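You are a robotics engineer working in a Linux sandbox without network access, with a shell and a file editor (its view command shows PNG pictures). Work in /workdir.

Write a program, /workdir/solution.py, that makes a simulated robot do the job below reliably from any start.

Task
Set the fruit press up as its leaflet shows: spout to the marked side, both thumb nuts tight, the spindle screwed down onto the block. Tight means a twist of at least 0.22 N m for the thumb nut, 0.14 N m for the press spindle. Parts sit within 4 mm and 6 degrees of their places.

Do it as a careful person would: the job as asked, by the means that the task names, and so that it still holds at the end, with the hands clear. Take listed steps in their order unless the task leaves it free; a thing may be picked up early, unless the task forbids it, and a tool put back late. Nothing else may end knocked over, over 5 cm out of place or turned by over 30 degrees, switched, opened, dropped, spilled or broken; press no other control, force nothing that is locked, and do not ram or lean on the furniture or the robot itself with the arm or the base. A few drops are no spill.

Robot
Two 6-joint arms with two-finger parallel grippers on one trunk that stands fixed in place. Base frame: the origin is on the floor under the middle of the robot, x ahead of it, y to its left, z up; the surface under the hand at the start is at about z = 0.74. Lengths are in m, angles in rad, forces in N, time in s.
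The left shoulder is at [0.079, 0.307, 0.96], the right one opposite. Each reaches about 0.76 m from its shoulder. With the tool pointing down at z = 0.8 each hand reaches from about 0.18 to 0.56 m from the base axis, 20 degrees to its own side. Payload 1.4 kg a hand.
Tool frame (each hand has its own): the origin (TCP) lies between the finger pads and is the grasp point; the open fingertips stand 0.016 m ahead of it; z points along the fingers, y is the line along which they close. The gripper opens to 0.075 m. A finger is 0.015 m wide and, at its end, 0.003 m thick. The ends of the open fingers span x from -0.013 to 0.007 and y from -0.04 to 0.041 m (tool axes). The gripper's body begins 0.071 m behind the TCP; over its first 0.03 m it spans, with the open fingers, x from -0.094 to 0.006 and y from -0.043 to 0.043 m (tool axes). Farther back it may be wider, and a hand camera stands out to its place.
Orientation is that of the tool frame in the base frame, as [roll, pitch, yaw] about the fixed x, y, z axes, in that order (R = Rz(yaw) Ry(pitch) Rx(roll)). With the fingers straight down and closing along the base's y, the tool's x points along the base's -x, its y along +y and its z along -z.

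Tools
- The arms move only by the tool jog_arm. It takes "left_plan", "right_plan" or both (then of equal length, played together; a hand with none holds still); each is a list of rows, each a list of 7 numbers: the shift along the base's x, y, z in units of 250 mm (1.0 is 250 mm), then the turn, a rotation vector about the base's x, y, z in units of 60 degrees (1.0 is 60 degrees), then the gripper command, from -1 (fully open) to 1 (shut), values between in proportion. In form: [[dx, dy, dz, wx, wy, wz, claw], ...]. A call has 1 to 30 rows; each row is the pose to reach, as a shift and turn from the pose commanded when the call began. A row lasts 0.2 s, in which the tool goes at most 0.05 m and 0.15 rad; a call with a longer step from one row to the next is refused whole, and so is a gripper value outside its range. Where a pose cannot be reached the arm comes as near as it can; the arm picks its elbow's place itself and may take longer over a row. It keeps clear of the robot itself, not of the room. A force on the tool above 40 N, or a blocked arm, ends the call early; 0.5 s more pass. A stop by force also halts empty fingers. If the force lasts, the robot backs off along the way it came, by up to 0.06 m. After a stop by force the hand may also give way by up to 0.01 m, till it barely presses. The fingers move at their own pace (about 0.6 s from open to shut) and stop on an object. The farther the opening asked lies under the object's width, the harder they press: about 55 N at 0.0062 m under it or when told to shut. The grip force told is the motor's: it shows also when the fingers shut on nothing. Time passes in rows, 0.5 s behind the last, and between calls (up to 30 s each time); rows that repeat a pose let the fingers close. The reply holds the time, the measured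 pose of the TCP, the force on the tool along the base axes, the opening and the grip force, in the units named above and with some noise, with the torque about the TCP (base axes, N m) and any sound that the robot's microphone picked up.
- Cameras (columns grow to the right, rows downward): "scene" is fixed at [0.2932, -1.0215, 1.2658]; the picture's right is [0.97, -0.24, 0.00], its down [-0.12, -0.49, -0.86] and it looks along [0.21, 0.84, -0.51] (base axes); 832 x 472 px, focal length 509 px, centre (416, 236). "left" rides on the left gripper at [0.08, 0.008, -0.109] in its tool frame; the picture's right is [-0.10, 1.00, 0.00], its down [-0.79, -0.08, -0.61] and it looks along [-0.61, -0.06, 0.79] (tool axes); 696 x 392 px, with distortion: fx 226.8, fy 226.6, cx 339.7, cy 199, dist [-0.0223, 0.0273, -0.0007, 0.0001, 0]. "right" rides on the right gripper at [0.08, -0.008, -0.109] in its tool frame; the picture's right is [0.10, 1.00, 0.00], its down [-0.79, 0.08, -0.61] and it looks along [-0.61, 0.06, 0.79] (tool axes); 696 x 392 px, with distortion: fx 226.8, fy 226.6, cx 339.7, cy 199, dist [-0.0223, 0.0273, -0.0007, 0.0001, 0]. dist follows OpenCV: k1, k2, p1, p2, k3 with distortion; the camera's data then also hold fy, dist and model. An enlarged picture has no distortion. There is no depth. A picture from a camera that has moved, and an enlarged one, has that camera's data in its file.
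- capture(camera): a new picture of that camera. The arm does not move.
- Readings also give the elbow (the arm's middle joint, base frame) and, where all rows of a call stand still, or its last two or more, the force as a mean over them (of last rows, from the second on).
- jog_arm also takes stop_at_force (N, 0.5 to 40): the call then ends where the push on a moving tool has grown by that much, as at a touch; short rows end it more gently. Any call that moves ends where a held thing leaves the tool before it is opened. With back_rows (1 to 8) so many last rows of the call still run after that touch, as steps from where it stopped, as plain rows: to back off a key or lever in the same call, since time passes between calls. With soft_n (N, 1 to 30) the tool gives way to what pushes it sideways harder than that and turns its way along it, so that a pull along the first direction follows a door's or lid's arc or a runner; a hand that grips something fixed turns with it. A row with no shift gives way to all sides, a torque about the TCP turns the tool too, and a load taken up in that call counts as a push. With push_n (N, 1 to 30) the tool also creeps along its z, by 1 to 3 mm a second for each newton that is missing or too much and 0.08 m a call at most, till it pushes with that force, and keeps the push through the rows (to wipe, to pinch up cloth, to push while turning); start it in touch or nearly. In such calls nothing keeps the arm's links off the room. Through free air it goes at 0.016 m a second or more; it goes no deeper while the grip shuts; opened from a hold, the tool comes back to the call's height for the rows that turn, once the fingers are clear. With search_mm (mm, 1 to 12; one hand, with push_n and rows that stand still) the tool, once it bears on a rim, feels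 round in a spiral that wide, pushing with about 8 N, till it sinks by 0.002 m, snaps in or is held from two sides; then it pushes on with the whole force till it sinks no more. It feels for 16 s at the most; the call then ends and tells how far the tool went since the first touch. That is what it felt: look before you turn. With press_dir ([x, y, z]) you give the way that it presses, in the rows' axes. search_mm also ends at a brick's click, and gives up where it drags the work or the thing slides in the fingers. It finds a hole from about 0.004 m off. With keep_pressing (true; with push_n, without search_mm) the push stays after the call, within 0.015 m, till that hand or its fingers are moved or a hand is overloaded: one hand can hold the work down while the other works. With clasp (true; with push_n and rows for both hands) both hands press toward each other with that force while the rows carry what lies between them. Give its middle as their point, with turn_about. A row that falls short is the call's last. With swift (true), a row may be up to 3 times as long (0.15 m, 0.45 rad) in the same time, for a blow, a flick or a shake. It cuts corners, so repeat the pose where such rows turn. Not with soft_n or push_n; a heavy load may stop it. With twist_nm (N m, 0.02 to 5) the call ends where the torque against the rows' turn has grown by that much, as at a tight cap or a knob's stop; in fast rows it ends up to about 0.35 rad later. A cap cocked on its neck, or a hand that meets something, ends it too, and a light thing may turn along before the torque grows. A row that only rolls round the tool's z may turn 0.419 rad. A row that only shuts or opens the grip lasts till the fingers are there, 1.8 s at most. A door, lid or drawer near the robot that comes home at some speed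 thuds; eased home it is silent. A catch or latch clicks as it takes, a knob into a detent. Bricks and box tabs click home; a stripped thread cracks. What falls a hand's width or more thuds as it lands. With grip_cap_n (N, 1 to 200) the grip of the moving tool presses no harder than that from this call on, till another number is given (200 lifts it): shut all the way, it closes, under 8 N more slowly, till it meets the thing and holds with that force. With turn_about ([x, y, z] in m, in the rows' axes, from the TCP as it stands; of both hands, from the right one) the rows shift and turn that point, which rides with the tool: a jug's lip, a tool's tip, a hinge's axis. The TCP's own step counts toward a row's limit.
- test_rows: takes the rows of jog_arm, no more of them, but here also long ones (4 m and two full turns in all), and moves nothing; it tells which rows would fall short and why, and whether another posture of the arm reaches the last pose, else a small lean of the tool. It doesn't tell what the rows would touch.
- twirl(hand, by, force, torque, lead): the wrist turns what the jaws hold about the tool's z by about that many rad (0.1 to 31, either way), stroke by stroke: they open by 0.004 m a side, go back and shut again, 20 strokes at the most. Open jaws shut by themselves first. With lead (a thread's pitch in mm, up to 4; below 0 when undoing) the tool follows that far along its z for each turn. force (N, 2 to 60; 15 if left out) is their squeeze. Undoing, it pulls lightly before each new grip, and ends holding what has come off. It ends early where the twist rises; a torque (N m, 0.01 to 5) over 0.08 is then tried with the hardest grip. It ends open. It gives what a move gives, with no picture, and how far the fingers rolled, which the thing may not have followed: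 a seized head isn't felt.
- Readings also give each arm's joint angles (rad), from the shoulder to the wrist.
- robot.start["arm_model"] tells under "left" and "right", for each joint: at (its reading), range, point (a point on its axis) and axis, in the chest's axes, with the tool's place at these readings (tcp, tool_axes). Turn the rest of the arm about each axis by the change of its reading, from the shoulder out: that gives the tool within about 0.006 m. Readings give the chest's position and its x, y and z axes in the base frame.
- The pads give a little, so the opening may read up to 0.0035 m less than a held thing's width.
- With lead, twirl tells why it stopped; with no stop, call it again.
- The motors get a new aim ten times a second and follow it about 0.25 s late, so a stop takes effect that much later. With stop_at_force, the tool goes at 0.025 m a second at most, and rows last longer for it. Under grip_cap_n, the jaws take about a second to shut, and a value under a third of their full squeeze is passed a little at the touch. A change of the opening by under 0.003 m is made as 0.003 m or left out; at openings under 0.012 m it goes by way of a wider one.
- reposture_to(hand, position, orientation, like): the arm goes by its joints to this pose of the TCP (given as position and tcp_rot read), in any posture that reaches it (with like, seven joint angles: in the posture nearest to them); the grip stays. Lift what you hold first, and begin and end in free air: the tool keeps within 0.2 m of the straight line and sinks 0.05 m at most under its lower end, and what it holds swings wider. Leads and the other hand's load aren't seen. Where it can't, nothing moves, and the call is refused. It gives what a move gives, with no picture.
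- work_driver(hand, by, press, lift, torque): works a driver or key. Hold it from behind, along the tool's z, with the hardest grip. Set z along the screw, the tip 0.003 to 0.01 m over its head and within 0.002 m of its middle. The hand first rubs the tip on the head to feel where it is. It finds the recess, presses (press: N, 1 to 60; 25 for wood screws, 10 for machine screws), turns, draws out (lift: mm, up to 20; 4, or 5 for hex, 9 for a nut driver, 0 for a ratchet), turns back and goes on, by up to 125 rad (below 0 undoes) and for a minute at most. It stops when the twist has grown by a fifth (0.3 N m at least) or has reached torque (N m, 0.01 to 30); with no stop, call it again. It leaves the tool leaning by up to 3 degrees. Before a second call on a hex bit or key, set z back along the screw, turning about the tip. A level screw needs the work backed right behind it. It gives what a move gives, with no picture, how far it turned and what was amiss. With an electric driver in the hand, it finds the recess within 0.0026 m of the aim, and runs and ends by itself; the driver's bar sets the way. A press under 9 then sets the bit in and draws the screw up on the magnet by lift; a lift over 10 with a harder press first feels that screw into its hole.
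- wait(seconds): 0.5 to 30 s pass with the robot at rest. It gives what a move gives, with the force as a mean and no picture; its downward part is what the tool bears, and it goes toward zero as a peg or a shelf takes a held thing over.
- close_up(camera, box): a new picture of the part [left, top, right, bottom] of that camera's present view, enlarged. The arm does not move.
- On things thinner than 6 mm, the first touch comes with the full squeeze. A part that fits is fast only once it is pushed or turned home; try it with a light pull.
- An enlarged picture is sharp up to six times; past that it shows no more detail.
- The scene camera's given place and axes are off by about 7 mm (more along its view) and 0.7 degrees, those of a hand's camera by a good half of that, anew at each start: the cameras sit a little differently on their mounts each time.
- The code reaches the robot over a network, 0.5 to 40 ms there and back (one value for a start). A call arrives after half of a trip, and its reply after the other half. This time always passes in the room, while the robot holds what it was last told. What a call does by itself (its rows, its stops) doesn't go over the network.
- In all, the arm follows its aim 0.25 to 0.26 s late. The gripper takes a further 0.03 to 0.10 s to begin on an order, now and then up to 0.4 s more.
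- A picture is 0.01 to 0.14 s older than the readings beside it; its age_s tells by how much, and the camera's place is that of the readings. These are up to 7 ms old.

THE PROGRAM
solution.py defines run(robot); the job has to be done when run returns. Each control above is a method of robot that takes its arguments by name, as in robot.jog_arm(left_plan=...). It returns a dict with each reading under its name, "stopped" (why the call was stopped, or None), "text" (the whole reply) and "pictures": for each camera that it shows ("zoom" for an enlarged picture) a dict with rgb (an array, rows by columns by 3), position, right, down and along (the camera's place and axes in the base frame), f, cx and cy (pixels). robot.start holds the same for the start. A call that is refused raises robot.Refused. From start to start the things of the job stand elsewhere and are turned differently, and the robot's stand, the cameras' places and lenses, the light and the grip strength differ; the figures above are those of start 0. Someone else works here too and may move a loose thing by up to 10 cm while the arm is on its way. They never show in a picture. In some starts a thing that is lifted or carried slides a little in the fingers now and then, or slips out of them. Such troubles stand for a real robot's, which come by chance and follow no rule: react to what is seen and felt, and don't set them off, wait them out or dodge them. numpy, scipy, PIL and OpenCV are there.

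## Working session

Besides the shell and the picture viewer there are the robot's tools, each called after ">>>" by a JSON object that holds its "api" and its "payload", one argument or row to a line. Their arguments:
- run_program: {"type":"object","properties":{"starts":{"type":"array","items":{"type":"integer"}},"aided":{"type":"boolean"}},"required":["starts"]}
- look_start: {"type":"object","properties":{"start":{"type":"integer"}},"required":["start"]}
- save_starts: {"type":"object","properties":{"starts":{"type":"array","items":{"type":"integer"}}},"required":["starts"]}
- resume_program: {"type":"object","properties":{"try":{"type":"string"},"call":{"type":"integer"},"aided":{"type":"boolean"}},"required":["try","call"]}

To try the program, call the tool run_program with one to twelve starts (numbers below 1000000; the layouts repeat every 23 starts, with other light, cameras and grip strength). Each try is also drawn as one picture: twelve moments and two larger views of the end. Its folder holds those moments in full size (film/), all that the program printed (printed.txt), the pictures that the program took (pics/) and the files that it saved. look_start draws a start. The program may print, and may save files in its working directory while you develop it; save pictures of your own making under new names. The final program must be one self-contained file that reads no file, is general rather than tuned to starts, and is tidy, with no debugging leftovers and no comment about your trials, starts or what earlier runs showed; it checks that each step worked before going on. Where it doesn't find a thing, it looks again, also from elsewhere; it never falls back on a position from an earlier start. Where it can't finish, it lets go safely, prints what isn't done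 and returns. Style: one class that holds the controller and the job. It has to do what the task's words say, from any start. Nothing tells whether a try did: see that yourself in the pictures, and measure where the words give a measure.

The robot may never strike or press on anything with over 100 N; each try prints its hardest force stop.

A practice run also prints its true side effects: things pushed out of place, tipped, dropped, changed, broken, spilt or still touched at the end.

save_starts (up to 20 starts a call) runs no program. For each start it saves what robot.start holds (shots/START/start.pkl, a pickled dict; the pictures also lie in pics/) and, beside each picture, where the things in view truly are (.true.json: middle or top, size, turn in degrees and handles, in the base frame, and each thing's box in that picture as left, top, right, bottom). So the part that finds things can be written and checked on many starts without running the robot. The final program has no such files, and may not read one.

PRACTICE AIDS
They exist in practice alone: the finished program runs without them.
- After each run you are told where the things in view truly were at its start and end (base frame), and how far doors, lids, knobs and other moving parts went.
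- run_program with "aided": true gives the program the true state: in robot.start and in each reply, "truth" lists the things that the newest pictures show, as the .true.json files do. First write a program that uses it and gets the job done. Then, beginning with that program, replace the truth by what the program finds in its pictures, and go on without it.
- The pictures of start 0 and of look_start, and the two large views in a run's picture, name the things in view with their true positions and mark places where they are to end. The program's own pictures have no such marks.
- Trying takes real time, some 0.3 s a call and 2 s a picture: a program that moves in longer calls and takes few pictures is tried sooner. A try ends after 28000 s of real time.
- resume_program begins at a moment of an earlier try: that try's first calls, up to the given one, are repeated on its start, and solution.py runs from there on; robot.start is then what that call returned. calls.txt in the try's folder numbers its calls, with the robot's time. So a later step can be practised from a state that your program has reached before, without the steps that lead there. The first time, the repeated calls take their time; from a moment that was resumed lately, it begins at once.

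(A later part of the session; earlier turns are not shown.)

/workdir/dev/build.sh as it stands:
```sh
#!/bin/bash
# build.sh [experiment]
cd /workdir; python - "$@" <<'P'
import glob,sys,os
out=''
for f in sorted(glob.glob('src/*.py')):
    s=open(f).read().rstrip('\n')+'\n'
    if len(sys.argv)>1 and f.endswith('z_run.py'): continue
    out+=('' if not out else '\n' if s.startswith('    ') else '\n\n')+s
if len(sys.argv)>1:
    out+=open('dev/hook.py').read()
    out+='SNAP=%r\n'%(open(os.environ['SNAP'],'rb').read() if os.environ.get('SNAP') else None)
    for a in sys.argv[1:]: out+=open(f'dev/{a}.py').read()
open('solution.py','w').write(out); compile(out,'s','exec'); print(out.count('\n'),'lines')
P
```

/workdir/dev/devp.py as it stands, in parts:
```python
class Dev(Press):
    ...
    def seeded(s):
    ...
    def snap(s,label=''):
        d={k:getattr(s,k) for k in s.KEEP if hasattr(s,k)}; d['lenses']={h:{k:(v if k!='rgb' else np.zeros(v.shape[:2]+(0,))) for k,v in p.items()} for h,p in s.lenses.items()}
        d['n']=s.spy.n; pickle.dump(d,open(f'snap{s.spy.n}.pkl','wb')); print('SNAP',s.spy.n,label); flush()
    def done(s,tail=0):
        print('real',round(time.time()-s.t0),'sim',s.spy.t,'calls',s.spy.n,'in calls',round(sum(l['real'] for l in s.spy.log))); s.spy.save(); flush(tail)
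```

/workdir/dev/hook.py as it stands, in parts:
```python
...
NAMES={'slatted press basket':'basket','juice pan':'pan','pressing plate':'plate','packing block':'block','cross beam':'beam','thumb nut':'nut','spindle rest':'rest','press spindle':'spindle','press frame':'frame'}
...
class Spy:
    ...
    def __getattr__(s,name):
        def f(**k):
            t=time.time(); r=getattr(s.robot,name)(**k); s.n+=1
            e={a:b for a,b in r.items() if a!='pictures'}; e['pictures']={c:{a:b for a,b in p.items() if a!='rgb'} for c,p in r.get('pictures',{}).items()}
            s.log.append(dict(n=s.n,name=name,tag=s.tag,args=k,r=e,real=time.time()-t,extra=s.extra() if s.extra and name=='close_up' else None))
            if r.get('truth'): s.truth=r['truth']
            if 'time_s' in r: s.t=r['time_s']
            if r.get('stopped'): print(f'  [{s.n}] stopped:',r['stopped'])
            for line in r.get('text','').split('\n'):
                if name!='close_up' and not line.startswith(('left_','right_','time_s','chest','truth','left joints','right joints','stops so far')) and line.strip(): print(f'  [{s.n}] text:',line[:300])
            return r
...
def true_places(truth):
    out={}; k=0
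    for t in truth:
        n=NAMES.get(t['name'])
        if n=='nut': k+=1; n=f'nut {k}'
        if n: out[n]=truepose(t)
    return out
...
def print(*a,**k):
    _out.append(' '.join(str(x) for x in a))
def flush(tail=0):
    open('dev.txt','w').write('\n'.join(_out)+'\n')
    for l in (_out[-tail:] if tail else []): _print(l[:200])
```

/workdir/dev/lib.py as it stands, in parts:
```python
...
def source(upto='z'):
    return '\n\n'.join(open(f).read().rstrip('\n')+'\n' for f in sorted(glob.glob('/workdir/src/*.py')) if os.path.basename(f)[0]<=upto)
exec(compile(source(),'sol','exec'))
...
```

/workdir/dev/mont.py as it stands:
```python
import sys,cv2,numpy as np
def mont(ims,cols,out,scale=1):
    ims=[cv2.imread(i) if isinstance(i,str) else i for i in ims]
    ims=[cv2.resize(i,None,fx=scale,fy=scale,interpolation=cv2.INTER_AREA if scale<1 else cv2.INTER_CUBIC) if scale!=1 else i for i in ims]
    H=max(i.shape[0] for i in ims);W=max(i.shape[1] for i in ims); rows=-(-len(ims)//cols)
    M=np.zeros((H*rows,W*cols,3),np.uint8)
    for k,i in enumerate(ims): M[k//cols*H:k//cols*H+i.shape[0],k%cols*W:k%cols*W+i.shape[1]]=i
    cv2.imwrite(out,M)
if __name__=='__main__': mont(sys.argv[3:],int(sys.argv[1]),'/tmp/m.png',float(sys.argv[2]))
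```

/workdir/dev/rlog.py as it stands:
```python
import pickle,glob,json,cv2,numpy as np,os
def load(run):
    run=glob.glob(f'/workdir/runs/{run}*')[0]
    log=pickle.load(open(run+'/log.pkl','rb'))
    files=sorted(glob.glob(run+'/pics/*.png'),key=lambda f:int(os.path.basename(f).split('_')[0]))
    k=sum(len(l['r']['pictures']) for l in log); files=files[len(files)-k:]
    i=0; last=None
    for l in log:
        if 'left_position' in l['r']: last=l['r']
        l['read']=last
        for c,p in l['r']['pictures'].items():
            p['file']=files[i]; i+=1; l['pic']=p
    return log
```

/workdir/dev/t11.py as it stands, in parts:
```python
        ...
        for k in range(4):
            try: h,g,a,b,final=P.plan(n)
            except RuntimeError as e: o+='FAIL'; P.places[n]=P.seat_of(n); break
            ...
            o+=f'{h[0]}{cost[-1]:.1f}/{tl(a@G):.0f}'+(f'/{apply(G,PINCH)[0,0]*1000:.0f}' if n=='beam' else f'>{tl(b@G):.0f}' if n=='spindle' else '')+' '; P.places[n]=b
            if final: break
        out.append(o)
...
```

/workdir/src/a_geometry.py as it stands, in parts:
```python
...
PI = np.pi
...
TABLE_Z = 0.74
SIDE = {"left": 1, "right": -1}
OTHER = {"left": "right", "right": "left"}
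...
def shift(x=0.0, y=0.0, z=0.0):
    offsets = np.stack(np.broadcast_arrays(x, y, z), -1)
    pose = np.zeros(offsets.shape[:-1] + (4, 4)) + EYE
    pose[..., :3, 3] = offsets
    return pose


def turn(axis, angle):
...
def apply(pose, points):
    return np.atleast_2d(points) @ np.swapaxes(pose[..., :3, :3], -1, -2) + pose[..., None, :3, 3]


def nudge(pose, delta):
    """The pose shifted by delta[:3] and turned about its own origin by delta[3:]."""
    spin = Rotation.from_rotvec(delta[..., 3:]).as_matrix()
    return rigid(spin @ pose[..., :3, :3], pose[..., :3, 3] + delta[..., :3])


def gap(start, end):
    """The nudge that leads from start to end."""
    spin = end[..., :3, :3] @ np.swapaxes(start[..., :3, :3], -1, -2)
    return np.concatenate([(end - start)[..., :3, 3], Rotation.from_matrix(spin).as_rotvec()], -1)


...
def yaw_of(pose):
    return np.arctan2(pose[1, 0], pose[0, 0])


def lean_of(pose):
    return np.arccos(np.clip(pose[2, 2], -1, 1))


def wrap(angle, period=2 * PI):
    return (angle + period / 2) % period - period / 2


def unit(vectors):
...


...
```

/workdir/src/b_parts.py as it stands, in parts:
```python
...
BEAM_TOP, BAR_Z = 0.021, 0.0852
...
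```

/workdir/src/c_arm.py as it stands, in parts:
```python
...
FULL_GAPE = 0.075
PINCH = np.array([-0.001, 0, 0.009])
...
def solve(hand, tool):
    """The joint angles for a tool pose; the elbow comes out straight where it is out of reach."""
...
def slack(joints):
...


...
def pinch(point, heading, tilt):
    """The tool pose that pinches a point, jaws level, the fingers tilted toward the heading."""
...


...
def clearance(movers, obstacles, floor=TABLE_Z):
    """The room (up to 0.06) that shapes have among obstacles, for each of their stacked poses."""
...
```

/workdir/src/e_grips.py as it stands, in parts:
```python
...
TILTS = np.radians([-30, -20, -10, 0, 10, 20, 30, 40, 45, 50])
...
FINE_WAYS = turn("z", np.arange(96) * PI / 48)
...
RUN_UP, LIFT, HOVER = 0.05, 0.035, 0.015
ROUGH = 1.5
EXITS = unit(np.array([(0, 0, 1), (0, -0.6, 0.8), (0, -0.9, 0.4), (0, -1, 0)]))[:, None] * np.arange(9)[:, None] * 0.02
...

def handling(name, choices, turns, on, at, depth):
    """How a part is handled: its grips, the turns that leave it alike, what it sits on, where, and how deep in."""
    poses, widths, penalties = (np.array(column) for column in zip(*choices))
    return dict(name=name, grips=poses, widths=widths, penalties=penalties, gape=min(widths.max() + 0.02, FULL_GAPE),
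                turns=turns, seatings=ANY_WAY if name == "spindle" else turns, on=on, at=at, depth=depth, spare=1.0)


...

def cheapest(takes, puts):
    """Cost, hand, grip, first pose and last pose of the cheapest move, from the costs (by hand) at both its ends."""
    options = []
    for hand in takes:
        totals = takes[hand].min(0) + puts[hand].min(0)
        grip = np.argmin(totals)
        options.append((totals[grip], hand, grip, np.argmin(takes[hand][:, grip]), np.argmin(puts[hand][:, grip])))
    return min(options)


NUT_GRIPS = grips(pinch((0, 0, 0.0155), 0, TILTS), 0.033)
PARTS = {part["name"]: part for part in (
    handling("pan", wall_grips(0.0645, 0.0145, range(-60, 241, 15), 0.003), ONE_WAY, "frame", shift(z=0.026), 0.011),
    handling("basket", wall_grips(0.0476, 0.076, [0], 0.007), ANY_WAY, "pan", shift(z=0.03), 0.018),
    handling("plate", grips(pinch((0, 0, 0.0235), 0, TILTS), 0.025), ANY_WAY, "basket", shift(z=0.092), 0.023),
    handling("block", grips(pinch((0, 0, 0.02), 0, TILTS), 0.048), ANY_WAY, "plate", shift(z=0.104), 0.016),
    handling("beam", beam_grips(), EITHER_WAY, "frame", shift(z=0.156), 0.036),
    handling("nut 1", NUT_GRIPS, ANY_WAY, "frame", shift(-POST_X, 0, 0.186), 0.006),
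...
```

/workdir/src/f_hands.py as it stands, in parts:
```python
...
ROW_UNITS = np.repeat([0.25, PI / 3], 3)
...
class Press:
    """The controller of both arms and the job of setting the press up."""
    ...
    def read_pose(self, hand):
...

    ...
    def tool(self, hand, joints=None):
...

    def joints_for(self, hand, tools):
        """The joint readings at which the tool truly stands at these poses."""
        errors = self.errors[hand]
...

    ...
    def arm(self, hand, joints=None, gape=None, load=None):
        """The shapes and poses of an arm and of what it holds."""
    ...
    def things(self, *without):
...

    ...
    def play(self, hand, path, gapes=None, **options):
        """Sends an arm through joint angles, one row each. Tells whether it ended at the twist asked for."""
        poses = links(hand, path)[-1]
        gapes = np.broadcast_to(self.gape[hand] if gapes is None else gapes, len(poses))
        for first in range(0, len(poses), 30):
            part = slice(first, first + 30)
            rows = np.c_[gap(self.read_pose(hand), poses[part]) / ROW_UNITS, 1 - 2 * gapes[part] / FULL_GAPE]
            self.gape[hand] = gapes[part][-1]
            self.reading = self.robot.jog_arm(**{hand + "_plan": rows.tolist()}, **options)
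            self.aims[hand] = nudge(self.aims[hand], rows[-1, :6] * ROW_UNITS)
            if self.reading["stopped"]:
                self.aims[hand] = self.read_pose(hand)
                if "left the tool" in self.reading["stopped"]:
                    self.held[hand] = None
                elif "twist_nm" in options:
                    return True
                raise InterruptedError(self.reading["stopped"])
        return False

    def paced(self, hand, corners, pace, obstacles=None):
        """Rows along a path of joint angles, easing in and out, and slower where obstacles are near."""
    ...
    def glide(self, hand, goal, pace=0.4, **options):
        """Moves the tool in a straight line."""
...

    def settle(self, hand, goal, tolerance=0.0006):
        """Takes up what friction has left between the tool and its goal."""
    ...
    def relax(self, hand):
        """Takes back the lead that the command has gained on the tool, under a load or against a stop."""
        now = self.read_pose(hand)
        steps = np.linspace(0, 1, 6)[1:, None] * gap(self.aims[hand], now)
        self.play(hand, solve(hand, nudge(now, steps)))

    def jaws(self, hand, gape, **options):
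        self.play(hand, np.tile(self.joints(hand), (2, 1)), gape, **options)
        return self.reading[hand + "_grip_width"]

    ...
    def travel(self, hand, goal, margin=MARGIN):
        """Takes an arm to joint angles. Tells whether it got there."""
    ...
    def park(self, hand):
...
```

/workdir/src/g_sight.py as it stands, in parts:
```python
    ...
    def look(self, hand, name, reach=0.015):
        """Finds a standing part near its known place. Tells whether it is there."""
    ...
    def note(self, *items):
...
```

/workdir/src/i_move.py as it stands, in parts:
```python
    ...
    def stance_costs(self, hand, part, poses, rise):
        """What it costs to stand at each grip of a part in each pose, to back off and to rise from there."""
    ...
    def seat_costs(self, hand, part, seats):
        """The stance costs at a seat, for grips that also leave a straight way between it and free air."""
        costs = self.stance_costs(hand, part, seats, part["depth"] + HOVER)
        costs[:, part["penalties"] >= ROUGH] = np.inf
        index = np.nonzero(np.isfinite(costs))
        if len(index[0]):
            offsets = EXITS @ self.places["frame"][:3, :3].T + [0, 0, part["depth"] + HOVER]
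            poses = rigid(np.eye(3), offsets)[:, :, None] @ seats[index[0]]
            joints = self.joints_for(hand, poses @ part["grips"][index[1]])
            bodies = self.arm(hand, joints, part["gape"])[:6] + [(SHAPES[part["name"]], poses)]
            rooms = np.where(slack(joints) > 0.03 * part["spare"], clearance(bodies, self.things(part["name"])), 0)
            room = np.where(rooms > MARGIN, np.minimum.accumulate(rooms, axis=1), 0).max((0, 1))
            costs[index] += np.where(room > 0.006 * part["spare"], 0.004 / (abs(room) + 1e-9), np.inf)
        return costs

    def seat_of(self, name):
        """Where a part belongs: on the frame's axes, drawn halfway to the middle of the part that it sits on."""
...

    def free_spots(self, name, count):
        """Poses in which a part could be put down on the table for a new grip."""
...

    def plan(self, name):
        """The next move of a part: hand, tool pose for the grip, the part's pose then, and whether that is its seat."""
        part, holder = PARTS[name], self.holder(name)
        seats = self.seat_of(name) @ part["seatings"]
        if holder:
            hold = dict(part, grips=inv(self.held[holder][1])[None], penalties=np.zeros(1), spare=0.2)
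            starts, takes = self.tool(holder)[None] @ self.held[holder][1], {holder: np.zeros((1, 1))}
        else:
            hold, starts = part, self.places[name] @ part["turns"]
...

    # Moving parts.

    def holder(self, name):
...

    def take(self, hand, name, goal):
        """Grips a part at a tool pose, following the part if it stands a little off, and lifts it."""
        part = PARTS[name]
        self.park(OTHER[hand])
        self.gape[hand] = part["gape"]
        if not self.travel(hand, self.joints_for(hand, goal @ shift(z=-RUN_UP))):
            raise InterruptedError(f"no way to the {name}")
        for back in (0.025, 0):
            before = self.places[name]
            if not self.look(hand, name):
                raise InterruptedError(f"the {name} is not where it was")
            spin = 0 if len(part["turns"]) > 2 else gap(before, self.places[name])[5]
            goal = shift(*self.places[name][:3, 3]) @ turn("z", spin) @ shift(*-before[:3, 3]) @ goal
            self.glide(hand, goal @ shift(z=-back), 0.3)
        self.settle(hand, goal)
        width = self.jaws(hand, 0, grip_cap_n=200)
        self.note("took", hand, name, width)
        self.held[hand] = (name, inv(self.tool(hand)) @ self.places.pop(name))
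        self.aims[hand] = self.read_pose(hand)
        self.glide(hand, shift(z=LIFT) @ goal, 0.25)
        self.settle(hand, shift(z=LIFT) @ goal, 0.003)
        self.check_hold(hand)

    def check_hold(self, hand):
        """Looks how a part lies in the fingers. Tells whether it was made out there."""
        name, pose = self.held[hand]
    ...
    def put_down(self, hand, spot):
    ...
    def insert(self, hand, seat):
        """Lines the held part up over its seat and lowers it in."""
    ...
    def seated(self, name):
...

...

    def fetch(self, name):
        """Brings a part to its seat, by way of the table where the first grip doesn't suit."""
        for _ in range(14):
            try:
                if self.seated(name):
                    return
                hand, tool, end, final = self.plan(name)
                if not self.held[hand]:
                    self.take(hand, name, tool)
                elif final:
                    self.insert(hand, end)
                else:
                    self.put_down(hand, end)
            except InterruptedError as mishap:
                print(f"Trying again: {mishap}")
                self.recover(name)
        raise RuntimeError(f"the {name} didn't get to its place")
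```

```bash
cd /workdir; cat > src/k_screw.py <<'E'
    # Screwing.

    def sweep(self, name):
        """The hand, tilt and range of headings for strokes about a part's upright axis."""
        thread, step = THREADS[name], np.radians(5)
        headings = np.arange(-36, 36) * step
        points = apply(self.seat_of(name), [(0, 0, thread["grip"]), (0, 0, thread["grip"] - thread["travel"])])
        tools = np.array([pinch(point, headings[:, None], TILTS) for point in points])
        options = []
        for hand in SIDE:
            joints = self.joints_for(hand, np.array([*tools, tools[0] @ shift(z=-0.03)]))
            free = slack(joints).min(0)
            costs = np.where(free > 0.03, 0.15 / (abs(free) + 0.05) + 0.5 * (1 - np.cos(TILTS)), np.inf)
            index = np.nonzero(np.isfinite(costs))
            if len(index[0]):
                bodies = self.arm(hand, joints[(slice(None), *index)], thread["gape"])
                room = clearance(bodies, self.things(name)).min(0)
                costs[index] += np.where(room > 0.002, 0.003 / (abs(room) + 1e-9), np.inf)
            for span in thread["spans"]:
                worst = np.max([np.roll(costs, -count, 0) for count in range(span + 1)], 0)
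                last, tilt = np.unravel_index(np.argmin(worst), worst.shape)
                options.append((worst[last, tilt] + 25 / span, hand, TILTS[tilt], headings[last], span * step))
        if np.isinf(min(options)[0]):
            raise RuntimeError(f"no hand can turn the {name}")
        self.note("sweep", name, min(options))
        return min(options)[1:]

    def twist(self, hand):
        """The torque that resists a clockwise turn about the upright axis through the pinch."""
        lever = -self.read_pose(hand)[:3, :3] @ PINCH
        return self.reading[hand + "_moment"][2] + np.cross(lever, self.reading[hand + "_contact_force"])[2]

    def swing(self, hand, point, tilt, heading, sink=0.0, **options):
        """Turns the tool about the upright axis through a point to a heading, sinking on the way."""
        share = np.linspace(0, 1, 13)
        start = heading + wrap(heading_of(self.tool(hand)) - heading)
        arc = shift(z=-sink * share) @ pinch(point, start + share * (heading - start), tilt)
        arc = nudge(arc, (1 - share[:, None]) ** 3 * gap(arc[0], self.tool(hand)))
        return self.play(hand, self.paced(hand, self.joints_for(hand, arc), 0.85 if options else 1.0), **options)

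    def grip_point(self, hand, name):
        """Looks at a part on its thread, and tells where on the thread's axis to pinch it."""
        if not self.look(hand, name, 0.006):
            raise InterruptedError(f"the {name} is not on its thread")
        return apply(self.places[name], (0, 0, 0.02))[0] + [0, 0, THREADS[name]["grip"] - 0.02]

    def screw(self, name):
        """Turns a part down its thread, stroke by stroke, till two strokes in a row end at the full twist."""
        thread = THREADS[name]
        hand, tilt, last, span = self.sweep(name)
        self.park(OTHER[hand])
        self.gape[hand] = thread["gape"]
        point = apply(self.places[name], (0, 0, thread["grip"]))[0]
        if not self.travel(hand, self.joints_for(hand, pinch(point, last + span / 2, tilt) @ shift(z=-0.03))):
            raise InterruptedError(f"no way to the {name}")
        point = self.grip_point(hand, name)
        self.glide(hand, pinch(point, last + span / 2, tilt), 0.3)
        point = self.grip_point(hand, name)
        turned, stops = 0.0, 0
        while stops < 2:
            if turned > 2 * PI * (thread["travel"] / thread["pitch"] + 3):
                raise InterruptedError(f"the {name} doesn't get tight")
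            first = last + span
            if name == "spindle":
                first -= (first - yaw_of(self.places[name])) % (PI / 2)
            self.swing(hand, point, tilt, first)
            point = (point + self.grip_point(hand, name)) / 2
            if name == "spindle":
                first += wrap(yaw_of(self.places[name]) - first, PI / 2)
            self.settle(hand, pinch(point, first, tilt), 0.002)
            if self.jaws(hand, 0, grip_cap_n=thread["squeeze"]) < 0.015:
                raise InterruptedError(f"the fingers missed the {name}")
            self.aims[hand] = self.read_pose(hand)
            end = max(last, first - PI / 2) if name == "spindle" and first > last + PI / 2 else last + 0.12 * (name == "spindle")
            sink = thread["pitch"] * (first - end) / (2 * PI)
            stopped = self.swing(hand, point, tilt, end, sink + 0.002, twist_nm=thread["twist"])
            angle = wrap(first - heading_of(self.tool(hand)))
            self.note("stroke", hand, name, angle, stopped, self.twist(hand), point[2] - thread["grip"] - TABLE_Z)
            self.relax(hand)
            self.jaws(hand, thread["gape"])
            sink = thread["pitch"] * angle / (2 * PI)
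            point[2] -= sink
            self.places[name] = self.places[name] @ shift(z=-sink) @ turn("z", -angle)
            turned, stops = turned + angle, stops + 1 if stopped else 0
        left = self.grip_point(hand, name)[2] - thread["grip"] - self.seat_of(name)[2, 3] + thread["travel"]
        self.note("tight", name, turned / (2 * PI), left)
        self.hook(hand, name, point, tilt, last, span)
        self.glide(hand, self.tool(hand) @ shift(z=-RUN_UP), 0.3)
        if left > 0.0035:
            raise InterruptedError(f"the {name} binds before it is down")

    def hook(self, *items):
        pass
E
python - <<'P'
def sub(f,a,b):
    f='/workdir/src/'+f; s=open(f).read(); assert a in s,(f,a); open(f,'w').write(s.replace(a,b))
sub('a_geometry.py','''def lean_of(''','''def heading_of(tool):
    """The bearing toward which a tool with level jaws faces."""
    return np.arctan2(tool[1, 1], tool[0, 1]) - PI / 2


def lean_of(''')
sub('e_grips.py','''def cheapest(''','''def squeezed(name, pose):
    """A part's pose in the tool's axes once the flat jaws have turned it to fit them."""
    by_handle = name == "spindle" and apply(inv(pose), PINCH)[0, 2] > 0.07
    for axis in (0, 2) if name == "beam" else (0,) if by_handle else (2,):
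        spin = -np.arcsin(pose[1, axis]) * unit(np.cross(pose[:3, axis], (0, 1, 0)))
        pose = nudge(shift(*PINCH), np.r_[0, 0, 0, spin]) @ shift(*-PINCH) @ pose
    return pose


def cheapest(''')
sub('e_grips.py','def handling(name, choices, turns, on, at, depth):','def handling(name, choices, turns, on, at, depth, sag=0.0):')
sub('e_grips.py','depth=depth, spare=1.0)','depth=depth,\n                sag=sag, spare=1.0)')
sub('e_grips.py','shift(z=0.03), 0.018)','shift(z=0.03), 0.018, 0.012)')
sub('e_grips.py','shift(z=0.156), 0.036)','shift(z=0.156), 0.036, 0.015)')
s=open('/workdir/src/e_grips.py').read()
s+='''NUT_THREAD = dict(grip=0.0155, travel=0.008, pitch=0.0015, gape=0.053, squeeze=28, twist=0.42, spans=(15, 18, 22, 26, 30))
THREADS = {"nut 1": NUT_THREAD, "nut 2": NUT_THREAD,
           "spindle": dict(grip=BAR_Z, travel=0.012, pitch=0.003, gape=FULL_GAPE, squeeze=28, twist=0.3, spans=(21,))}
'''
open('/workdir/src/e_grips.py','w').write(s)
sub('i_move.py','part["depth"] + HOVER)\n        costs[:','part["depth"] + HOVER + part["sag"])\n        costs[:')
sub('i_move.py','(name, inv(self.tool(hand)) @ self.places.pop(name))','(name, squeezed(name, inv(self.tool(hand)) @ self.places.pop(name)))')
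sub('i_move.py','''    def fetch(self, name):
        """Brings a part to its seat, by way of the table where the first grip doesn't suit."""
        for _ in range(14):
            try:
                if self.seated(name):
                    return
''','''    def install(self, name):
        """Brings a part to its seat, by way of the table where the first grip doesn't suit, and tightens it."""
        for _ in range(14):
            try:
                if self.seated(name):
                    return self.screw(name) if name in THREADS else None
''')
sub('f_hands.py','''            rows = np.c_[gap(self.read_pose(hand), poses[part]) / ROW_UNITS, 1 - 2 * gapes[part] / FULL_GAPE]
''','''            before = self.read_pose(hand)
            rows = np.c_[gap(before, poses[part]) / ROW_UNITS, 1 - 2 * gapes[part] / FULL_GAPE]
''')
sub('f_hands.py','''            self.aims[hand] = nudge(self.aims[hand], rows[-1, :6] * ROW_UNITS)
''','''            reached = self.read_pose(hand) if "out of reach" in self.reading["text"] else poses[part][-1]
            self.aims[hand] = nudge(self.aims[hand], gap(before, reached))
''')
sub('f_hands.py','''        now = self.read_pose(hand)
        steps = np.linspace(0, 1, 6)[1:, None] * gap(self.aims[hand], now)
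        self.play(hand, solve(hand, nudge(now, steps)))
''','''        now = self.read_pose(hand)
        lead = gap(self.aims[hand], now)
        size = max(norm(lead[:3]) / 0.02, norm(lead[3:]) / 0.1)
        if size > 0.15:
            self.play(hand, solve(hand, nudge(now, np.linspace(0.25, 1, 4)[:, None] * lead / max(size, 1))))
''')
P
cat > dev/e8.py <<'E'
def tr(p,name):
    t=[t for t in p.spy.truth if NAMES.get(t['name'])==name.split()[0]]
    t=min(t,key=lambda t:norm(np.array(t['centre'])-p.places[name][:3,3])) if t else None
    return t and (t['centre'],t['yaw'],t['tilt'])
def hook(p,hand,name,point,tilt,last,span):
    print('R',name,tr(p,name))
    if name!='spindle': return
    first=last+span; first-=(first-yaw_of(p.places[name]))%(PI/2)
    for cap in (28,200):
        p.swing(hand,point,tilt,first); p.settle(hand,pinch(point,first,tilt),.002); w=p.jaws(hand,0,grip_cap_n=cap); p.aims[hand]=p.read_pose(hand); o=[]; T0=p.tool(hand)
        for j in range(8):
            p.play(hand,p.joints_for(hand,np.array([shift(*point)@turn('z',-.05)@shift(*-point)@p.tool(hand)]*3))); p.spy.capture(camera=hand)
            o.append((round(np.degrees(gap(p.tool(hand),T0)[5])),round(float(p.twist(hand)),2),p.reading[hand+'_grip_width'],tr(p,name)[1]))
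            if o[-1][1]>.9: break
        print('R cap',cap,w,o,tr(p,name),tr(p,'frame')); p.relax(hand); p.jaws(hand,FULL_GAPE); p.grip_point(hand,name); first+=wrap(yaw_of(p.places[name])-first,PI/2)
Dev.hook=hook
def run(robot):
    p=Dev(robot)
    try:
        p.seeded()
        for n in PARTS: p.install(n); flush()
        for h in SIDE: p.park(h)
    except Exception: print(traceback.format_exc()); p.snap('error')
    finally: p.done()
E
sed -i "s/if name!='close_up' and not line/if name not in('close_up','capture') and not line/; s/'right joints','stops so far'/'right joints','stops so far','stopped in'/" dev/hook.py
python - <<'P'
s=open('/workdir/dev/t11.py').read()
a=s.index("            try: h,g,a,b,final"); b=s.index("            if final: break")
s=s[:a]+'''            try: h,Tl,b,final=P.plan(n)
            except RuntimeError as e: o+='FAIL'; P.places[n]=P.seat_of(n); break
            o+=f'{h[0]}{cost[-1]:.1f}/{np.degrees(np.arccos(-Tl[2,2])):.0f} '
            P.held[h]=(n,squeezed(n,inv(Tl)@P.places.pop(n)))
            try: h,Tl,b,final=P.plan(n); o+=f'({cost[-1]:.1f}) '
            except RuntimeError as e: o+='FAIL2'; final=True
            P.held[h]=None; P.places[n]=b
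            if final and n in THREADS:
                try: w=P.sweep(n); o+=f'S{w[0][0]}{np.degrees(w[1]):.0f}/{np.degrees(w[3]):.0f}/{cost[-1]:.1f} '
                except RuntimeError: o+='FAILS'
'''+s[b:]
open('/workdir/dev/t11.py','w').write(s)
P
cd dev; (ONLY="beam,nut 1,nut 2,spindle" timeout 550 python t11.py 0 1 2 3 4 5 6 7 8 9 > /tmp/a.txt 2>&1 &  ONLY="beam,nut 1,nut 2,spindle" timeout 550 python t11.py 10 11 12 13 14 15 16 17 18 19 > /tmp/b.txt 2>&1; wait); cat /tmp/a.txt /tmp/b.txt
```

```text
0 y0.21 beam:r8.6/7 (3.7) r2.4/20 (1.5)  nut 1:r1.8/30 (0.8) Sr45/110/2.0  nut 2:r1.7/30 (0.8) Sr45/130/1.9  spindle:r2.4/5 (1.2) Sr45/105/1.7  160
1 y0.21 beam:r10.3/21 (3.3) r2.2/50 (0.9)  nut 1:r1.9/30 (0.9) Sl50/110/2.0  nut 2:r1.8/30 (0.8) Sr45/130/1.9  spindle:r2.3/5 (1.2) Sr50/105/1.7  172
2 y0.21 beam:r2.1/50 (0.8)  nut 1:l1.9/50 (0.8) Sl45/110/1.9  nut 2:r1.8/30 (0.8) Sr45/110/1.9  spindle:r2.4/5 (1.2) Sl50/105/1.8  38
3 y0.21 beam:r2.6/50 (1.3)  nut 1:l1.9/45 (0.8) Sl50/130/1.9  nut 2:r1.8/30 (0.8) Sr45/110/2.0  spindle:r4.7/20 (4.0) r2.2/25 (1.0) Sl50/105/1.7  75
10 y0.21 beam:r8.6/7 (3.7) r2.4/20 (1.5)  nut 1:r1.8/30 (0.8) Sr45/110/2.0  nut 2:r1.7/30 (0.8) Sr45/130/1.9  spindle:r6.0/13 (3.5) r2.2/5 (1.2) Sr45/105/1.7  220
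11 y0.21 beam:l2.1/50 (0.8)  nut 1:r2.0/45 (0.9) Sl45/110/1.9  nut 2:r1.8/30 (0.8) Sr45/110/1.9  spindle:r2.5/5 (1.4) Sl50/105/1.8  37
12 y0.21 beam:r10.8/17 (4.3) r3.2/20 (1.8)  nut 1:r1.8/30 (0.8) Sr45/130/1.9  nut 2:r1.7/30 (0.8) Sr40/130/1.9  spindle:r6.6/48 (3.9) r2.3/25 (1.1) Sr45/105/1.7  196
```

```bash
cd /workdir; python - <<'P'
f='/workdir/src/i_move.py'; s=open(f).read()
a=s.index('    def plan(self'); b=s.index('    # Moving parts.')
s=s[:a]+'''    def choose_grip(self, name):
        """The hand and tool pose to take a part with: for its seat if that is easy, else for a stop on the table."""
        part, options = PARTS[name], []
        starts, seats = self.places[name] @ part["turns"], self.seat_of(name) @ part["seatings"]
        for hand in SIDE:
            takes = self.stance_costs(hand, part, starts, LIFT)
            totals = takes + np.minimum(self.seat_costs(hand, part, seats).min(0), DETOUR)
            first, grip = np.unravel_index(np.argmin(totals), totals.shape)
            options.append((totals[first, grip], hand, starts[first] @ part["grips"][grip]))
        cost, hand, tool = min(options, key=lambda option: option[0])
        if np.isinf(cost):
            raise RuntimeError(f"no hand can reach the {name}")
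        self.note("plan", name, (cost, hand, tool, tool, True))
        return hand, tool

    def choose_end(self, hand):
        """Where the held part goes next, and whether that is its seat or a spot on the table for a new grip."""
        name, pose = self.held[hand]
        part, seat = PARTS[name], self.seat_of(name)
        hold = dict(part, grips=inv(pose)[None], penalties=np.zeros(1), spare=0.2)
        seats = seat @ (FINE_WAYS if len(part["seatings"]) > 2 else part["seatings"])
        costs = self.seat_costs(hand, hold, seats)[:, 0]
        best = (costs.min(), seats[np.argmin(costs)], True)
        if best[0] > DETOUR + 1:
            puts = {side: self.seat_costs(side, part, seat @ part["seatings"]).min(0) for side in SIDE}
            good = {side: np.argsort(costs)[:60] for side, costs in puts.items()}
            for number, spot in enumerate(self.free_spots(name, 400)):
                if number > 60 and best[0] < DETOUR + 2:
                    break
                ways = spot @ part["turns"]
                drops = self.stance_costs(hand, hold, ways, LIFT)[:, 0] + 1
                if drops.min() + 1 < best[0]:
                    again = min((self.stance_costs(side, dict(part, grips=part["grips"][some], penalties=part["penalties"][some]),
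                                                   ways, LIFT) + puts[side][some]).min() for side, some in good.items())
                    best = min(best, (drops.min() + min(again, 100), ways[np.argmin(drops)], False), key=lambda end: end[0])
        if np.isinf(best[0]):
            raise RuntimeError(f"there is no place for the {name}")
        self.note("plan", name, (best[0], hand, best[1] @ inv(pose), best[1], best[2]))
        return best[1:]

'''+s[b:]
a=s.index('                hand, tool, end, final = self.plan'); b=s.index('            except InterruptedError')
s=s[:a]+'''                hand = self.holder(name) or self.take(name, *self.choose_grip(name))
                end, final = self.choose_end(hand)
                self.insert(hand, end) if final else self.put_down(hand, end)
'''+s[b:]
s=s.replace('def take(self, hand, name, goal)','def take(self, name, hand, goal)').replace('''        self.check_hold(hand)

    def check_hold''','''        self.check_hold(hand)
        return hand

    def check_hold''')
open(f,'w').write(s)
f='/workdir/src/e_grips.py'; s=open(f).read()
a=s.index('def cheapest'); b=s.index('NUT_GRIPS =')
s=(s[:a]+s[b:]).replace('ROUGH = 1.5','ROUGH, DETOUR = 1.5, 3.5'); open(f,'w').write(s)
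s=open('/workdir/dev/t11.py').read()
s=s.replace('try: h,Tl,b,final=P.plan(n)\n','try: h,Tl=P.choose_grip(n)\n').replace('try: h,Tl,b,final=P.plan(n); o','try: b,final=P.choose_end(h); o')
open('/workdir/dev/t11.py','w').write(s)
P
dev/build.sh devp tfind e8; cd dev; export OMP_NUM_THREADS=1 OPENBLAS_NUM_THREADS=1; (ONLY="beam,spindle" timeout 550 python t11.py 0 1 3 4 5 6 7 8 9 > /tmp/a.txt 2>&1 &  ONLY="beam,spindle" timeout 550 python t11.py 10 12 13 14 15 16 17 18 19 > /tmp/b.txt 2>&1; wait); cat /tmp/a.txt /tmp/b.txt
```

```text
1439 lines
0 y0.21 beam:r6.5/7 (4.2) r2.4/20 (1.5)  spindle:r2.4/5 (1.2) Sr45/105/1.7  11
1 y0.21 beam:r7.4/21 (3.8) r2.3/40 (1.0)  spindle:r2.3/5 (1.2) Sr50/105/1.7  11
3 y0.21 beam:r2.6/50 (1.3)  spindle:r4.5/20 (4.2) r2.1/5 (1.1) Sl50/105/1.7  11
4 y0.21 beam:r6.9/12 (3.9) r2.3/50 (0.9)  spindle:r2.1/25 (1.0) Sr50/105/1.7  12
5 y0.22 beam:l2.0/30 (0.8)  spindle:l2.7/35 (1.2) Sl40/105/1.7  4
6 y0.32 beam:r5.1/10 (4.3) r2.4/50 (1.1)  spindle:r5.7/48 (4.2) l2.1/5 (1.1) Sr45/105/1.7  18
7 y0.22 beam:r2.3/20 (1.3)  spindle:r2.2/5 (1.2) Sr50/105/1.7  5
8 y0.21 beam:r4.5/20 (2.6)  spindle:r4.3/45 (1.8) Sr45/105/1.7  3
9 y0.21 beam:r2.3/50 (1.1)  spindle:r5.4/47 (5.3) r3.0/5 (1.2) Sr45/105/1.7  11
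10 y0.21 beam:r6.5/7 (4.2) r2.4/20 (1.5)  spindle:r5.1/9 (4.0) r2.2/5 (1.2) Sr45/105/1.7  19
12 y0.21 beam:r7.2/17 (4.8) r3.2/20 (1.8)  spindle:r5.4/48 (4.5) r2.2/25 (1.1) Sr45/105/1.7  15
13 y0.21 beam:r7.2/23 (1.4)  spindle:r2.5/5 (1.5) Sr50/105/1.7  5
14 y0.22 beam:r2.7/20 (1.5)  spindle:r5.3/28 (4.2) r2.2/5 (1.2) Sr50/105/1.7  11
15 y0.21 beam:r7.7/21 (3.8) r2.2/45 (1.0)  spindle:r3.1/5 (1.5) Sr50/105/1.7  11
16 y0.21 beam:r2.0/50 (0.8)  spindle:r5.3/32 (4.2) r2.1/5 (1.2) Sl50/105/1.8  12
17 y0.21 beam:r7.3/21 (101.5) r4.3/0 (101.8) r4.3/0 (101.8) r4.3/0 (101.8)  spindle:r1.8/25 (0.6) Sr30/105/1.7  53
18 y0.21 beam:r2.2/40 (1.0)  spindle:r3.1/35 (1.3) Sr50/105/1.7  4
19 y0.21 beam:r4.7/30 (102.1) l4.3/0 (101.8) l4.3/0 (101.8) l4.3/0 (101.8)  spindle:r1.8/5 (0.8) Sl30/105/1.7  70
```

```bash
cd /workdir/dev; export OMP_NUM_THREADS=1; cat > t13.py <<'E'
from lib import *
import types
T=json.load(open('truth.json'))
for st in (17,19,0,6):
    start=pickle.load(open(f'../shots/{st}/start.pkl','rb')); P=Press(types.SimpleNamespace(start=start))
    P.places=true_places(T[str(st)]); print(st,P.places['frame'][:2,3],np.degrees(yaw_of(P.places['frame'])),P.places['beam'][:2,3])
    P.places['leaflet']=P.places['frame']@shift(.05,.21,0)
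    for n in ('pan','basket','plate','block'): P.places[n]=P.seat_of(n)
    part=PARTS['beam']; seats=P.seat_of('beam')@part['seatings']
    for sag in (0,.007,.015):
        for h in SIDE:
            c=P.seat_costs(h,dict(part,sag=sag),seats); c2=P.stance_costs(h,part,seats,part['depth']+HOVER+sag)[:,:70]; i=np.unravel_index(np.argmin(c),c.shape); Tl=seats[i[0]]@part['grips'][i[1]]
            print(sag,h,np.isfinite(c).sum(),np.isfinite(c2).sum(),c.min().round(2),np.degrees(np.arccos(-Tl[2,2])).round(),apply(part['grips'][i[1]],PINCH)[0],P.joints_for(h,Tl))
E
python t13.py
```

```text
17 [ 0.545 -0.05 ] -90.0 [ 0.648 -0.385]
0 left 0 0 inf 30.0 [-0.06   0.     0.012] [-0.7065  1.3433  0.2443  1.9164 -0.382   0.7964]
0 right 7 7 1.56 50.0 [-0.015  0.     0.012] [ 0.258   0.9062  0.9049  1.0368 -0.8398 -1.1796]
0.007 left 0 0 inf 30.0 [-0.06   0.     0.012] [-0.7065  1.3433  0.2443  1.9164 -0.382   0.7964]
0.007 right 5 5 2.05 50.0 [-0.045  0.     0.012] [ 0.1995  0.8928  0.9252  1.0946 -0.8543 -1.265 ]
0.015 left 0 0 inf 30.0 [-0.06   0.     0.012] [-0.7065  1.3433  0.2443  1.9164 -0.382   0.7964]
0.015 right 0 0 inf 30.0 [-0.06   0.     0.012] [ 0.3638  1.0836  0.6237  1.2335 -0.4927  1.9862]
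19 [0.545 0.05 ] -90.0 [ 0.607 -0.339]
0 left 7 7 1.56 50.0 [-0.015  0.     0.012] [-0.258   0.9062  0.9049  1.0368  0.8398  1.1796]
0 right 0 0 inf 30.0 [-0.06   0.     0.012] [ 0.5304  1.2896  0.2456  1.3209 -0.4544  2.1684]
0.007 left 5 5 2.05 50.0 [-0.045  0.     0.012] [-0.1995  0.8928  0.9252  1.0946  0.8543  1.265 ]
0.007 right 0 0 inf 30.0 [-0.06   0.     0.012] [ 0.5304  1.2896  0.2456  1.3209 -0.4544  2.1684]
0.015 left 0 0 inf 30.0 [-0.06   0.     0.012] [-0.5748  1.3186  0.2444  1.8875 -0.4264  0.9313]
0.015 right 0 0 inf 30.0 [-0.06   0.     0.012] [ 0.5304  1.2896  0.2456  1.3209 -0.4544  2.1684]
0 [ 0.495 -0.15 ] -90.0 [ 0.598 -0.392]
0 left 2 2 1.72 50.0 [-0.06   0.     0.012] [-0.5759  0.8956  0.9548  0.7099  0.7061  0.7745]
0 right 51 51 1.05 45.0 [0.    0.    0.012] [ 0.1286  0.6505  1.307   1.0626 -0.781  -1.3896]
0.007 left 1 1 1.86 50.0 [-0.06   0.     0.012] [-0.5759  0.8956  0.9548  0.7099  0.7061  0.7745]
0.007 right 48 48 1.05 45.0 [0.    0.    0.012] [ 0.1286  0.6505  1.307   1.0626 -0.781  -1.3896]
0.015 left 1 1 2.2 50.0 [-0.06   0.     0.012] [-0.5759  0.8956  0.9548  0.7099  0.7061  0.7745]
0.015 right 37 37 1.08 50.0 [0.    0.    0.012] [ 0.099   0.6533  1.3373  1.04   -0.8704 -1.4172]
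6 [ 0.495 -0.15 ] -90.0 [ 0.53  -0.468]
0 left 2 2 1.72 50.0 [-0.06   0.     0.012] [-0.5759  0.8956  0.9548  0.7099  0.7061  0.7745]
0 right 51 51 1.05 45.0 [0.    0.    0.012] [ 0.1286  0.6505  1.307   1.0626 -0.781  -1.3896]
0.007 left 1 1 1.86 50.0 [-0.06   0.     0.012] [-0.5759  0.8956  0.9548  0.7099  0.7061  0.7745]
0.007 right 48 48 1.05 45.0 [0.    0.    0.012] [ 0.1286  0.6505  1.307   1.0626 -0.781  -1.3896]
0.015 left 1 1 2.2 50.0 [-0.06   0.     0.012] [-0.5759  0.8956  0.9548  0.7099  0.7061  0.7745]
0.015 right 37 37 1.08 50.0 [0.    0.    0.012] [ 0.099   0.6533  1.3373  1.04   -0.8704 -1.4172]
```

```bash
cd /workdir; python - <<'P'
f='/workdir/src/i_move.py'; s=open(f).read()
a='''        costs = self.stance_costs(hand, part, seats, part["depth"] + HOVER + part["sag"])
'''
assert a in s
s=s.replace(a,'''        costs = self.stance_costs(hand, part, seats, part["depth"] + HOVER)
        if part["sag"]:
            costs = np.minimum(costs + 1, self.stance_costs(hand, part, seats, part["depth"] + HOVER + part["sag"]))
''')
open(f,'w').write(s)
P
dev/build.sh devp tfind e8; cd dev; OMP_NUM_THREADS=1 ONLY="beam" python t11.py 17 19
```

```text
1441 lines
17 y0.21 beam:r7.3/21 (5.4) r3.9/50 (2.5)  6
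19 y0.21 beam:r4.7/30 (6.0) l3.9/50 (2.5)  13
```

>>> {"api": "run_program", "payload": {
  "starts": [0,3,6,7,9,17],
  "aided": true
}}

```text
start 0: the program ran to its end; ended at 53 s after 28 calls; force stops 0; side effects: none; picture: runs/015_start0/film.png
truly, at the start (base frame, m): juice pan middle [0.585, 0.087, 0.751], turned 95.0 degrees; slatted press basket middle [0.268, -0.245, 0.782], turned 64.0 degrees; pressing plate middle [0.386, 0.117, 0.754], turned 71.0 degrees; packing block middle [0.557, 0.216, 0.756], turned -173.0 degrees; cross beam middle [0.598, -0.392, 0.751], turned 86.0 degrees; thumb nut middle [0.458, -0.339, 0.793], turned -67.0 degrees; thumb nut middle [0.478, -0.385, 0.793], turned -67.0 degrees; press spindle middle [0.401, -0.564, 0.748], turned 15.0 degrees; spindle rest middle [0.48, -0.39, 0.761], turned -67.0 degrees; press frame middle [0.495, -0.15, 0.833], turned -90.0 degrees; clay seedling pot middle [0.05, 0.705, 0.964], turned 0.0 degrees
truly, at the end (base frame, m): juice pan middle [0.585, 0.087, 0.751], turned 95.0 degrees; slatted press basket middle [0.268, -0.245, 0.782], turned 64.0 degrees; pressing plate middle [0.386, 0.117, 0.754], turned 71.0 degrees; packing block middle [0.557, 0.216, 0.756], turned -173.0 degrees; cross beam middle [0.598, -0.392, 0.751], turned 86.0 degrees; thumb nut middle [0.458, -0.339, 0.793], turned -67.0 degrees; thumb nut middle [0.478, -0.385, 0.793], turned -67.0 degrees; press spindle middle [0.401, -0.564, 0.748], turned 15.0 degrees; spindle rest middle [0.48, -0.39, 0.761], turned -67.0 degrees; press frame middle [0.495, -0.15, 0.833], turned -90.0 degrees
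solution.py:1386: RuntimeWarning: invalid value encountered in arccos
  n,b=a; T=b[2]; print(head,n,b[1],'cost',round(b[0],2),'final' if b[4] else f'stage {b[3][:2,3]}','tilt',round(np.degrees(np.arccos(-T[2,2]))),'heading',round(np.degrees(np.arctan2(T[1,1],T[0,1]))-90),'at',apply(inv(s.places[n])@T,PINCH)[0] if n in s.places else '')

start 3: the program ran to its end; ended at 1291 s after 882 calls; force stops 0; side effects: none; picture: runs/015_start3/film.png
truly, at the start (base frame, m): juice pan middle [0.295, 0.297, 0.751], turned 125.0 degrees; slatted press basket middle [0.572, -0.16, 0.782], turned -126.0 degrees; pressing plate middle [0.453, 0.484, 0.754], turned -131.0 degrees; packing block middle [0.704, 0.29, 0.756], turned 38.0 degrees; cross beam middle [0.603, -0.337, 0.751], turned 173.0 degrees; thumb nut middle [0.346, -0.253, 0.793], turned -75.0 degrees; thumb nut middle [0.359, -0.302, 0.793], turned -75.0 degrees; press spindle middle [0.252, -0.03, 0.748], turned -115.0 degrees; spindle rest middle [0.36, -0.306, 0.761], turned -75.0 degrees; press frame middle [0.495, 0.05, 0.833], turned -90.0 degrees
truly, at the end (base frame, m): juice pan middle [0.479, 0.05, 0.777], turned -91.0 degrees; slatted press basket middle [0.497, 0.05, 0.812], turned -109.0 degrees; pressing plate middle [0.497, 0.049, 0.846], turned -157.0 degrees; packing block middle [0.497, 0.05, 0.86], turned 18.0 degrees; cross beam middle [0.495, 0.05, 0.907], turned -90.0 degrees; thumb nut middle [0.495, 0.138, 0.929], turned 82.0 degrees; thumb nut middle [0.495, -0.038, 0.929], turned 5.0 degrees; press spindle middle [0.511, 0.057, 0.95], turned 80.0 degrees; spindle rest middle [0.36, -0.306, 0.761], turned -75.0 degrees

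start 6: the program ran to its end; ended at 1384 s after 902 calls; force stops 0; side effects: none; picture: runs/015_start6/film.png
truly, at the start (base frame, m): juice pan middle [0.504, 0.068, 0.751], turned -95.0 degrees; slatted press basket middle [0.252, -0.273, 0.782], turned -149.0 degrees; pressing plate middle [0.318, 0.24, 0.754], turned 2.0 degrees; packing block middle [0.475, 0.192, 0.756], turned 83.0 degrees; cross beam middle [0.53, -0.468, 0.751], turned 92.0 degrees; thumb nut middle [0.461, -0.357, 0.793], turned -89.0 degrees; thumb nut middle [0.462, -0.407, 0.793], turned -89.0 degrees; press spindle middle [0.758, -0.42, 0.748], turned -47.0 degrees; spindle rest middle [0.462, -0.412, 0.761], turned -89.0 degrees; press frame middle [0.495, -0.15, 0.833], turned -90.0 degrees
truly, at the end (base frame, m): juice pan middle [0.481, -0.15, 0.777], turned -91.0 degrees; slatted press basket middle [0.497, -0.149, 0.812], turned 48.0 degrees; pressing plate middle [0.498, -0.149, 0.846], turned -67.0 degrees; packing block middle [0.499, -0.15, 0.86], turned 23.0 degrees; cross beam middle [0.494, -0.15, 0.907], turned -90.0 degrees; thumb nut middle [0.495, -0.062, 0.929], turned 85.0 degrees; thumb nut middle [0.495, -0.238, 0.929], turned 40.0 degrees; press spindle middle [0.494, -0.15, 0.926], turned -163.0 degrees; press frame middle [0.495, -0.15, 0.833], turned -90.0 degrees; spindle rest middle [0.462, -0.412, 0.761], turned -89.0 degrees; clay seedling pot middle [0.05, 0.705, 0.964], turned 0.0 degrees; press leaflet middle [0.793, -0.021, 0.873], turned -83.0 degrees

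start 7: the program ran to its end; ended at 1323 s after 850 calls; force stops 0; side effects: none; picture: runs/015_start7/film.png
truly, at the start (base frame, m): juice pan middle [0.347, 0.274, 0.751], turned -144.0 degrees; slatted press basket middle [0.636, -0.26, 0.782], turned -4.0 degrees; pressing plate middle [0.654, 0.144, 0.754], turned 164.0 degrees; packing block middle [0.548, 0.255, 0.756], turned -6.0 degrees; cross beam middle [0.314, -0.312, 0.751], turned 67.0 degrees; thumb nut middle [0.436, -0.406, 0.793], turned -99.0 degrees; thumb nut middle [0.428, -0.455, 0.793], turned -99.0 degrees; press spindle middle [0.495, -0.304, 0.748], turned -4.0 degrees; press frame middle [0.495, -0.05, 0.833], turned -90.0 degrees; spindle rest middle [0.427, -0.46, 0.761], turned -99.0 degrees
truly, at the end (base frame, m): juice pan middle [0.48, -0.051, 0.777], turned -90.0 degrees; slatted press basket middle [0.496, -0.05, 0.812], turned 9.0 degrees; pressing plate middle [0.496, -0.052, 0.846], turned 142.0 degrees; packing block middle [0.497, -0.051, 0.86], turned 3.0 degrees; cross beam middle [0.494, -0.049, 0.907], turned 90.0 degrees; thumb nut middle [0.495, 0.038, 0.929], turned 120.0 degrees; thumb nut middle [0.495, -0.138, 0.929], turned 94.0 degrees; press spindle middle [0.494, -0.049, 0.926], turned -130.0 degrees; press frame middle [0.495, -0.05, 0.833], turned -90.0 degrees; spindle rest middle [0.427, -0.46, 0.761], turned -99.0 degrees; press leaflet middle [0.857, -0.077, 0.873], turned -79.0 degrees

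start 9: the program ran to its end; ended at 45 s after 24 calls; force stops 0; side effects: none; picture: runs/015_start9/film.png
truly, at the start (base frame, m): juice pan middle [0.295, 0.127, 0.751], turned -79.0 degrees; slatted press basket middle [0.25, -0.23, 0.782], turned -106.0 degrees; pressing plate middle [0.53, 0.309, 0.754], turned 117.0 degrees; packing block middle [0.447, 0.06, 0.756], turned 72.0 degrees; cross beam middle [0.564, -0.457, 0.751], turned -55.0 degrees; thumb nut middle [0.374, -0.361, 0.793], turned -60.0 degrees; thumb nut middle [0.399, -0.404, 0.793], turned -60.0 degrees; press spindle middle [0.543, -0.681, 0.748], turned 115.0 degrees; spindle rest middle [0.402, -0.409, 0.761], turned -60.0 degrees; press frame middle [0.495, -0.15, 0.833], turned -90.0 degrees
truly, at the end (base frame, m): juice pan middle [0.295, 0.127, 0.751], turned -79.0 degrees; slatted press basket middle [0.25, -0.23, 0.782], turned -106.0 degrees; pressing plate middle [0.53, 0.309, 0.754], turned 117.0 degrees; packing block middle [0.447, 0.06, 0.756], turned 72.0 degrees; cross beam middle [0.564, -0.457, 0.751], turned -55.0 degrees; thumb nut middle [0.374, -0.361, 0.793], turned -60.0 degrees; thumb nut middle [0.399, -0.404, 0.793], turned -60.0 degrees; press spindle middle [0.543, -0.681, 0.748], turned 115.0 degrees; press frame middle [0.495, -0.15, 0.833], turned -90.0 degrees; press leaflet middle [0.796, -0.121, 0.873], turned -93.0 degrees; spindle rest middle [0.402, -0.409, 0.761], turned -60.0 degrees

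start 17: the program ran to its end; ended at 749 s after 494 calls; force stops 0; side effects: none; picture: runs/015_start17/film.png
truly, at the start (base frame, m): juice pan middle [0.466, 0.184, 0.751], turned -69.0 degrees; slatted press basket middle [0.492, -0.249, 0.782], turned 173.0 degrees; pressing plate middle [0.359, 0.359, 0.754], turned -123.0 degrees; packing block middle [0.611, 0.34, 0.756], turned -110.0 degrees; cross beam middle [0.648, -0.385, 0.751], turned -99.0 degrees; thumb nut middle [0.424, -0.381, 0.793], turned -115.0 degrees; thumb nut middle [0.403, -0.426, 0.793], turned -115.0 degrees; press spindle middle [0.565, -0.443, 0.748], turned -33.0 degrees; spindle rest middle [0.401, -0.431, 0.761], turned -115.0 degrees; press frame middle [0.545, -0.05, 0.833], turned -90.0 degrees
truly, at the end (base frame, m): juice pan middle [0.53, -0.05, 0.777], turned -90.0 degrees; slatted press basket middle [0.546, -0.05, 0.812], turned 175.0 degrees; pressing plate middle [0.548, -0.05, 0.846], turned 131.0 degrees; packing block middle [0.548, -0.051, 0.86], turned -131.0 degrees; cross beam middle [0.313, -0.201, 0.751], turned 56.0 degrees; thumb nut middle [0.424, -0.381, 0.793], turned -115.0 degrees; thumb nut middle [0.403, -0.426, 0.793], turned -115.0 degrees; press spindle middle [0.565, -0.443, 0.748], turned -33.0 degrees; spindle rest middle [0.401, -0.431, 0.761], turned -115.0 degrees; press frame middle [0.545, -0.05, 0.833], turned -90.0 degrees
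```

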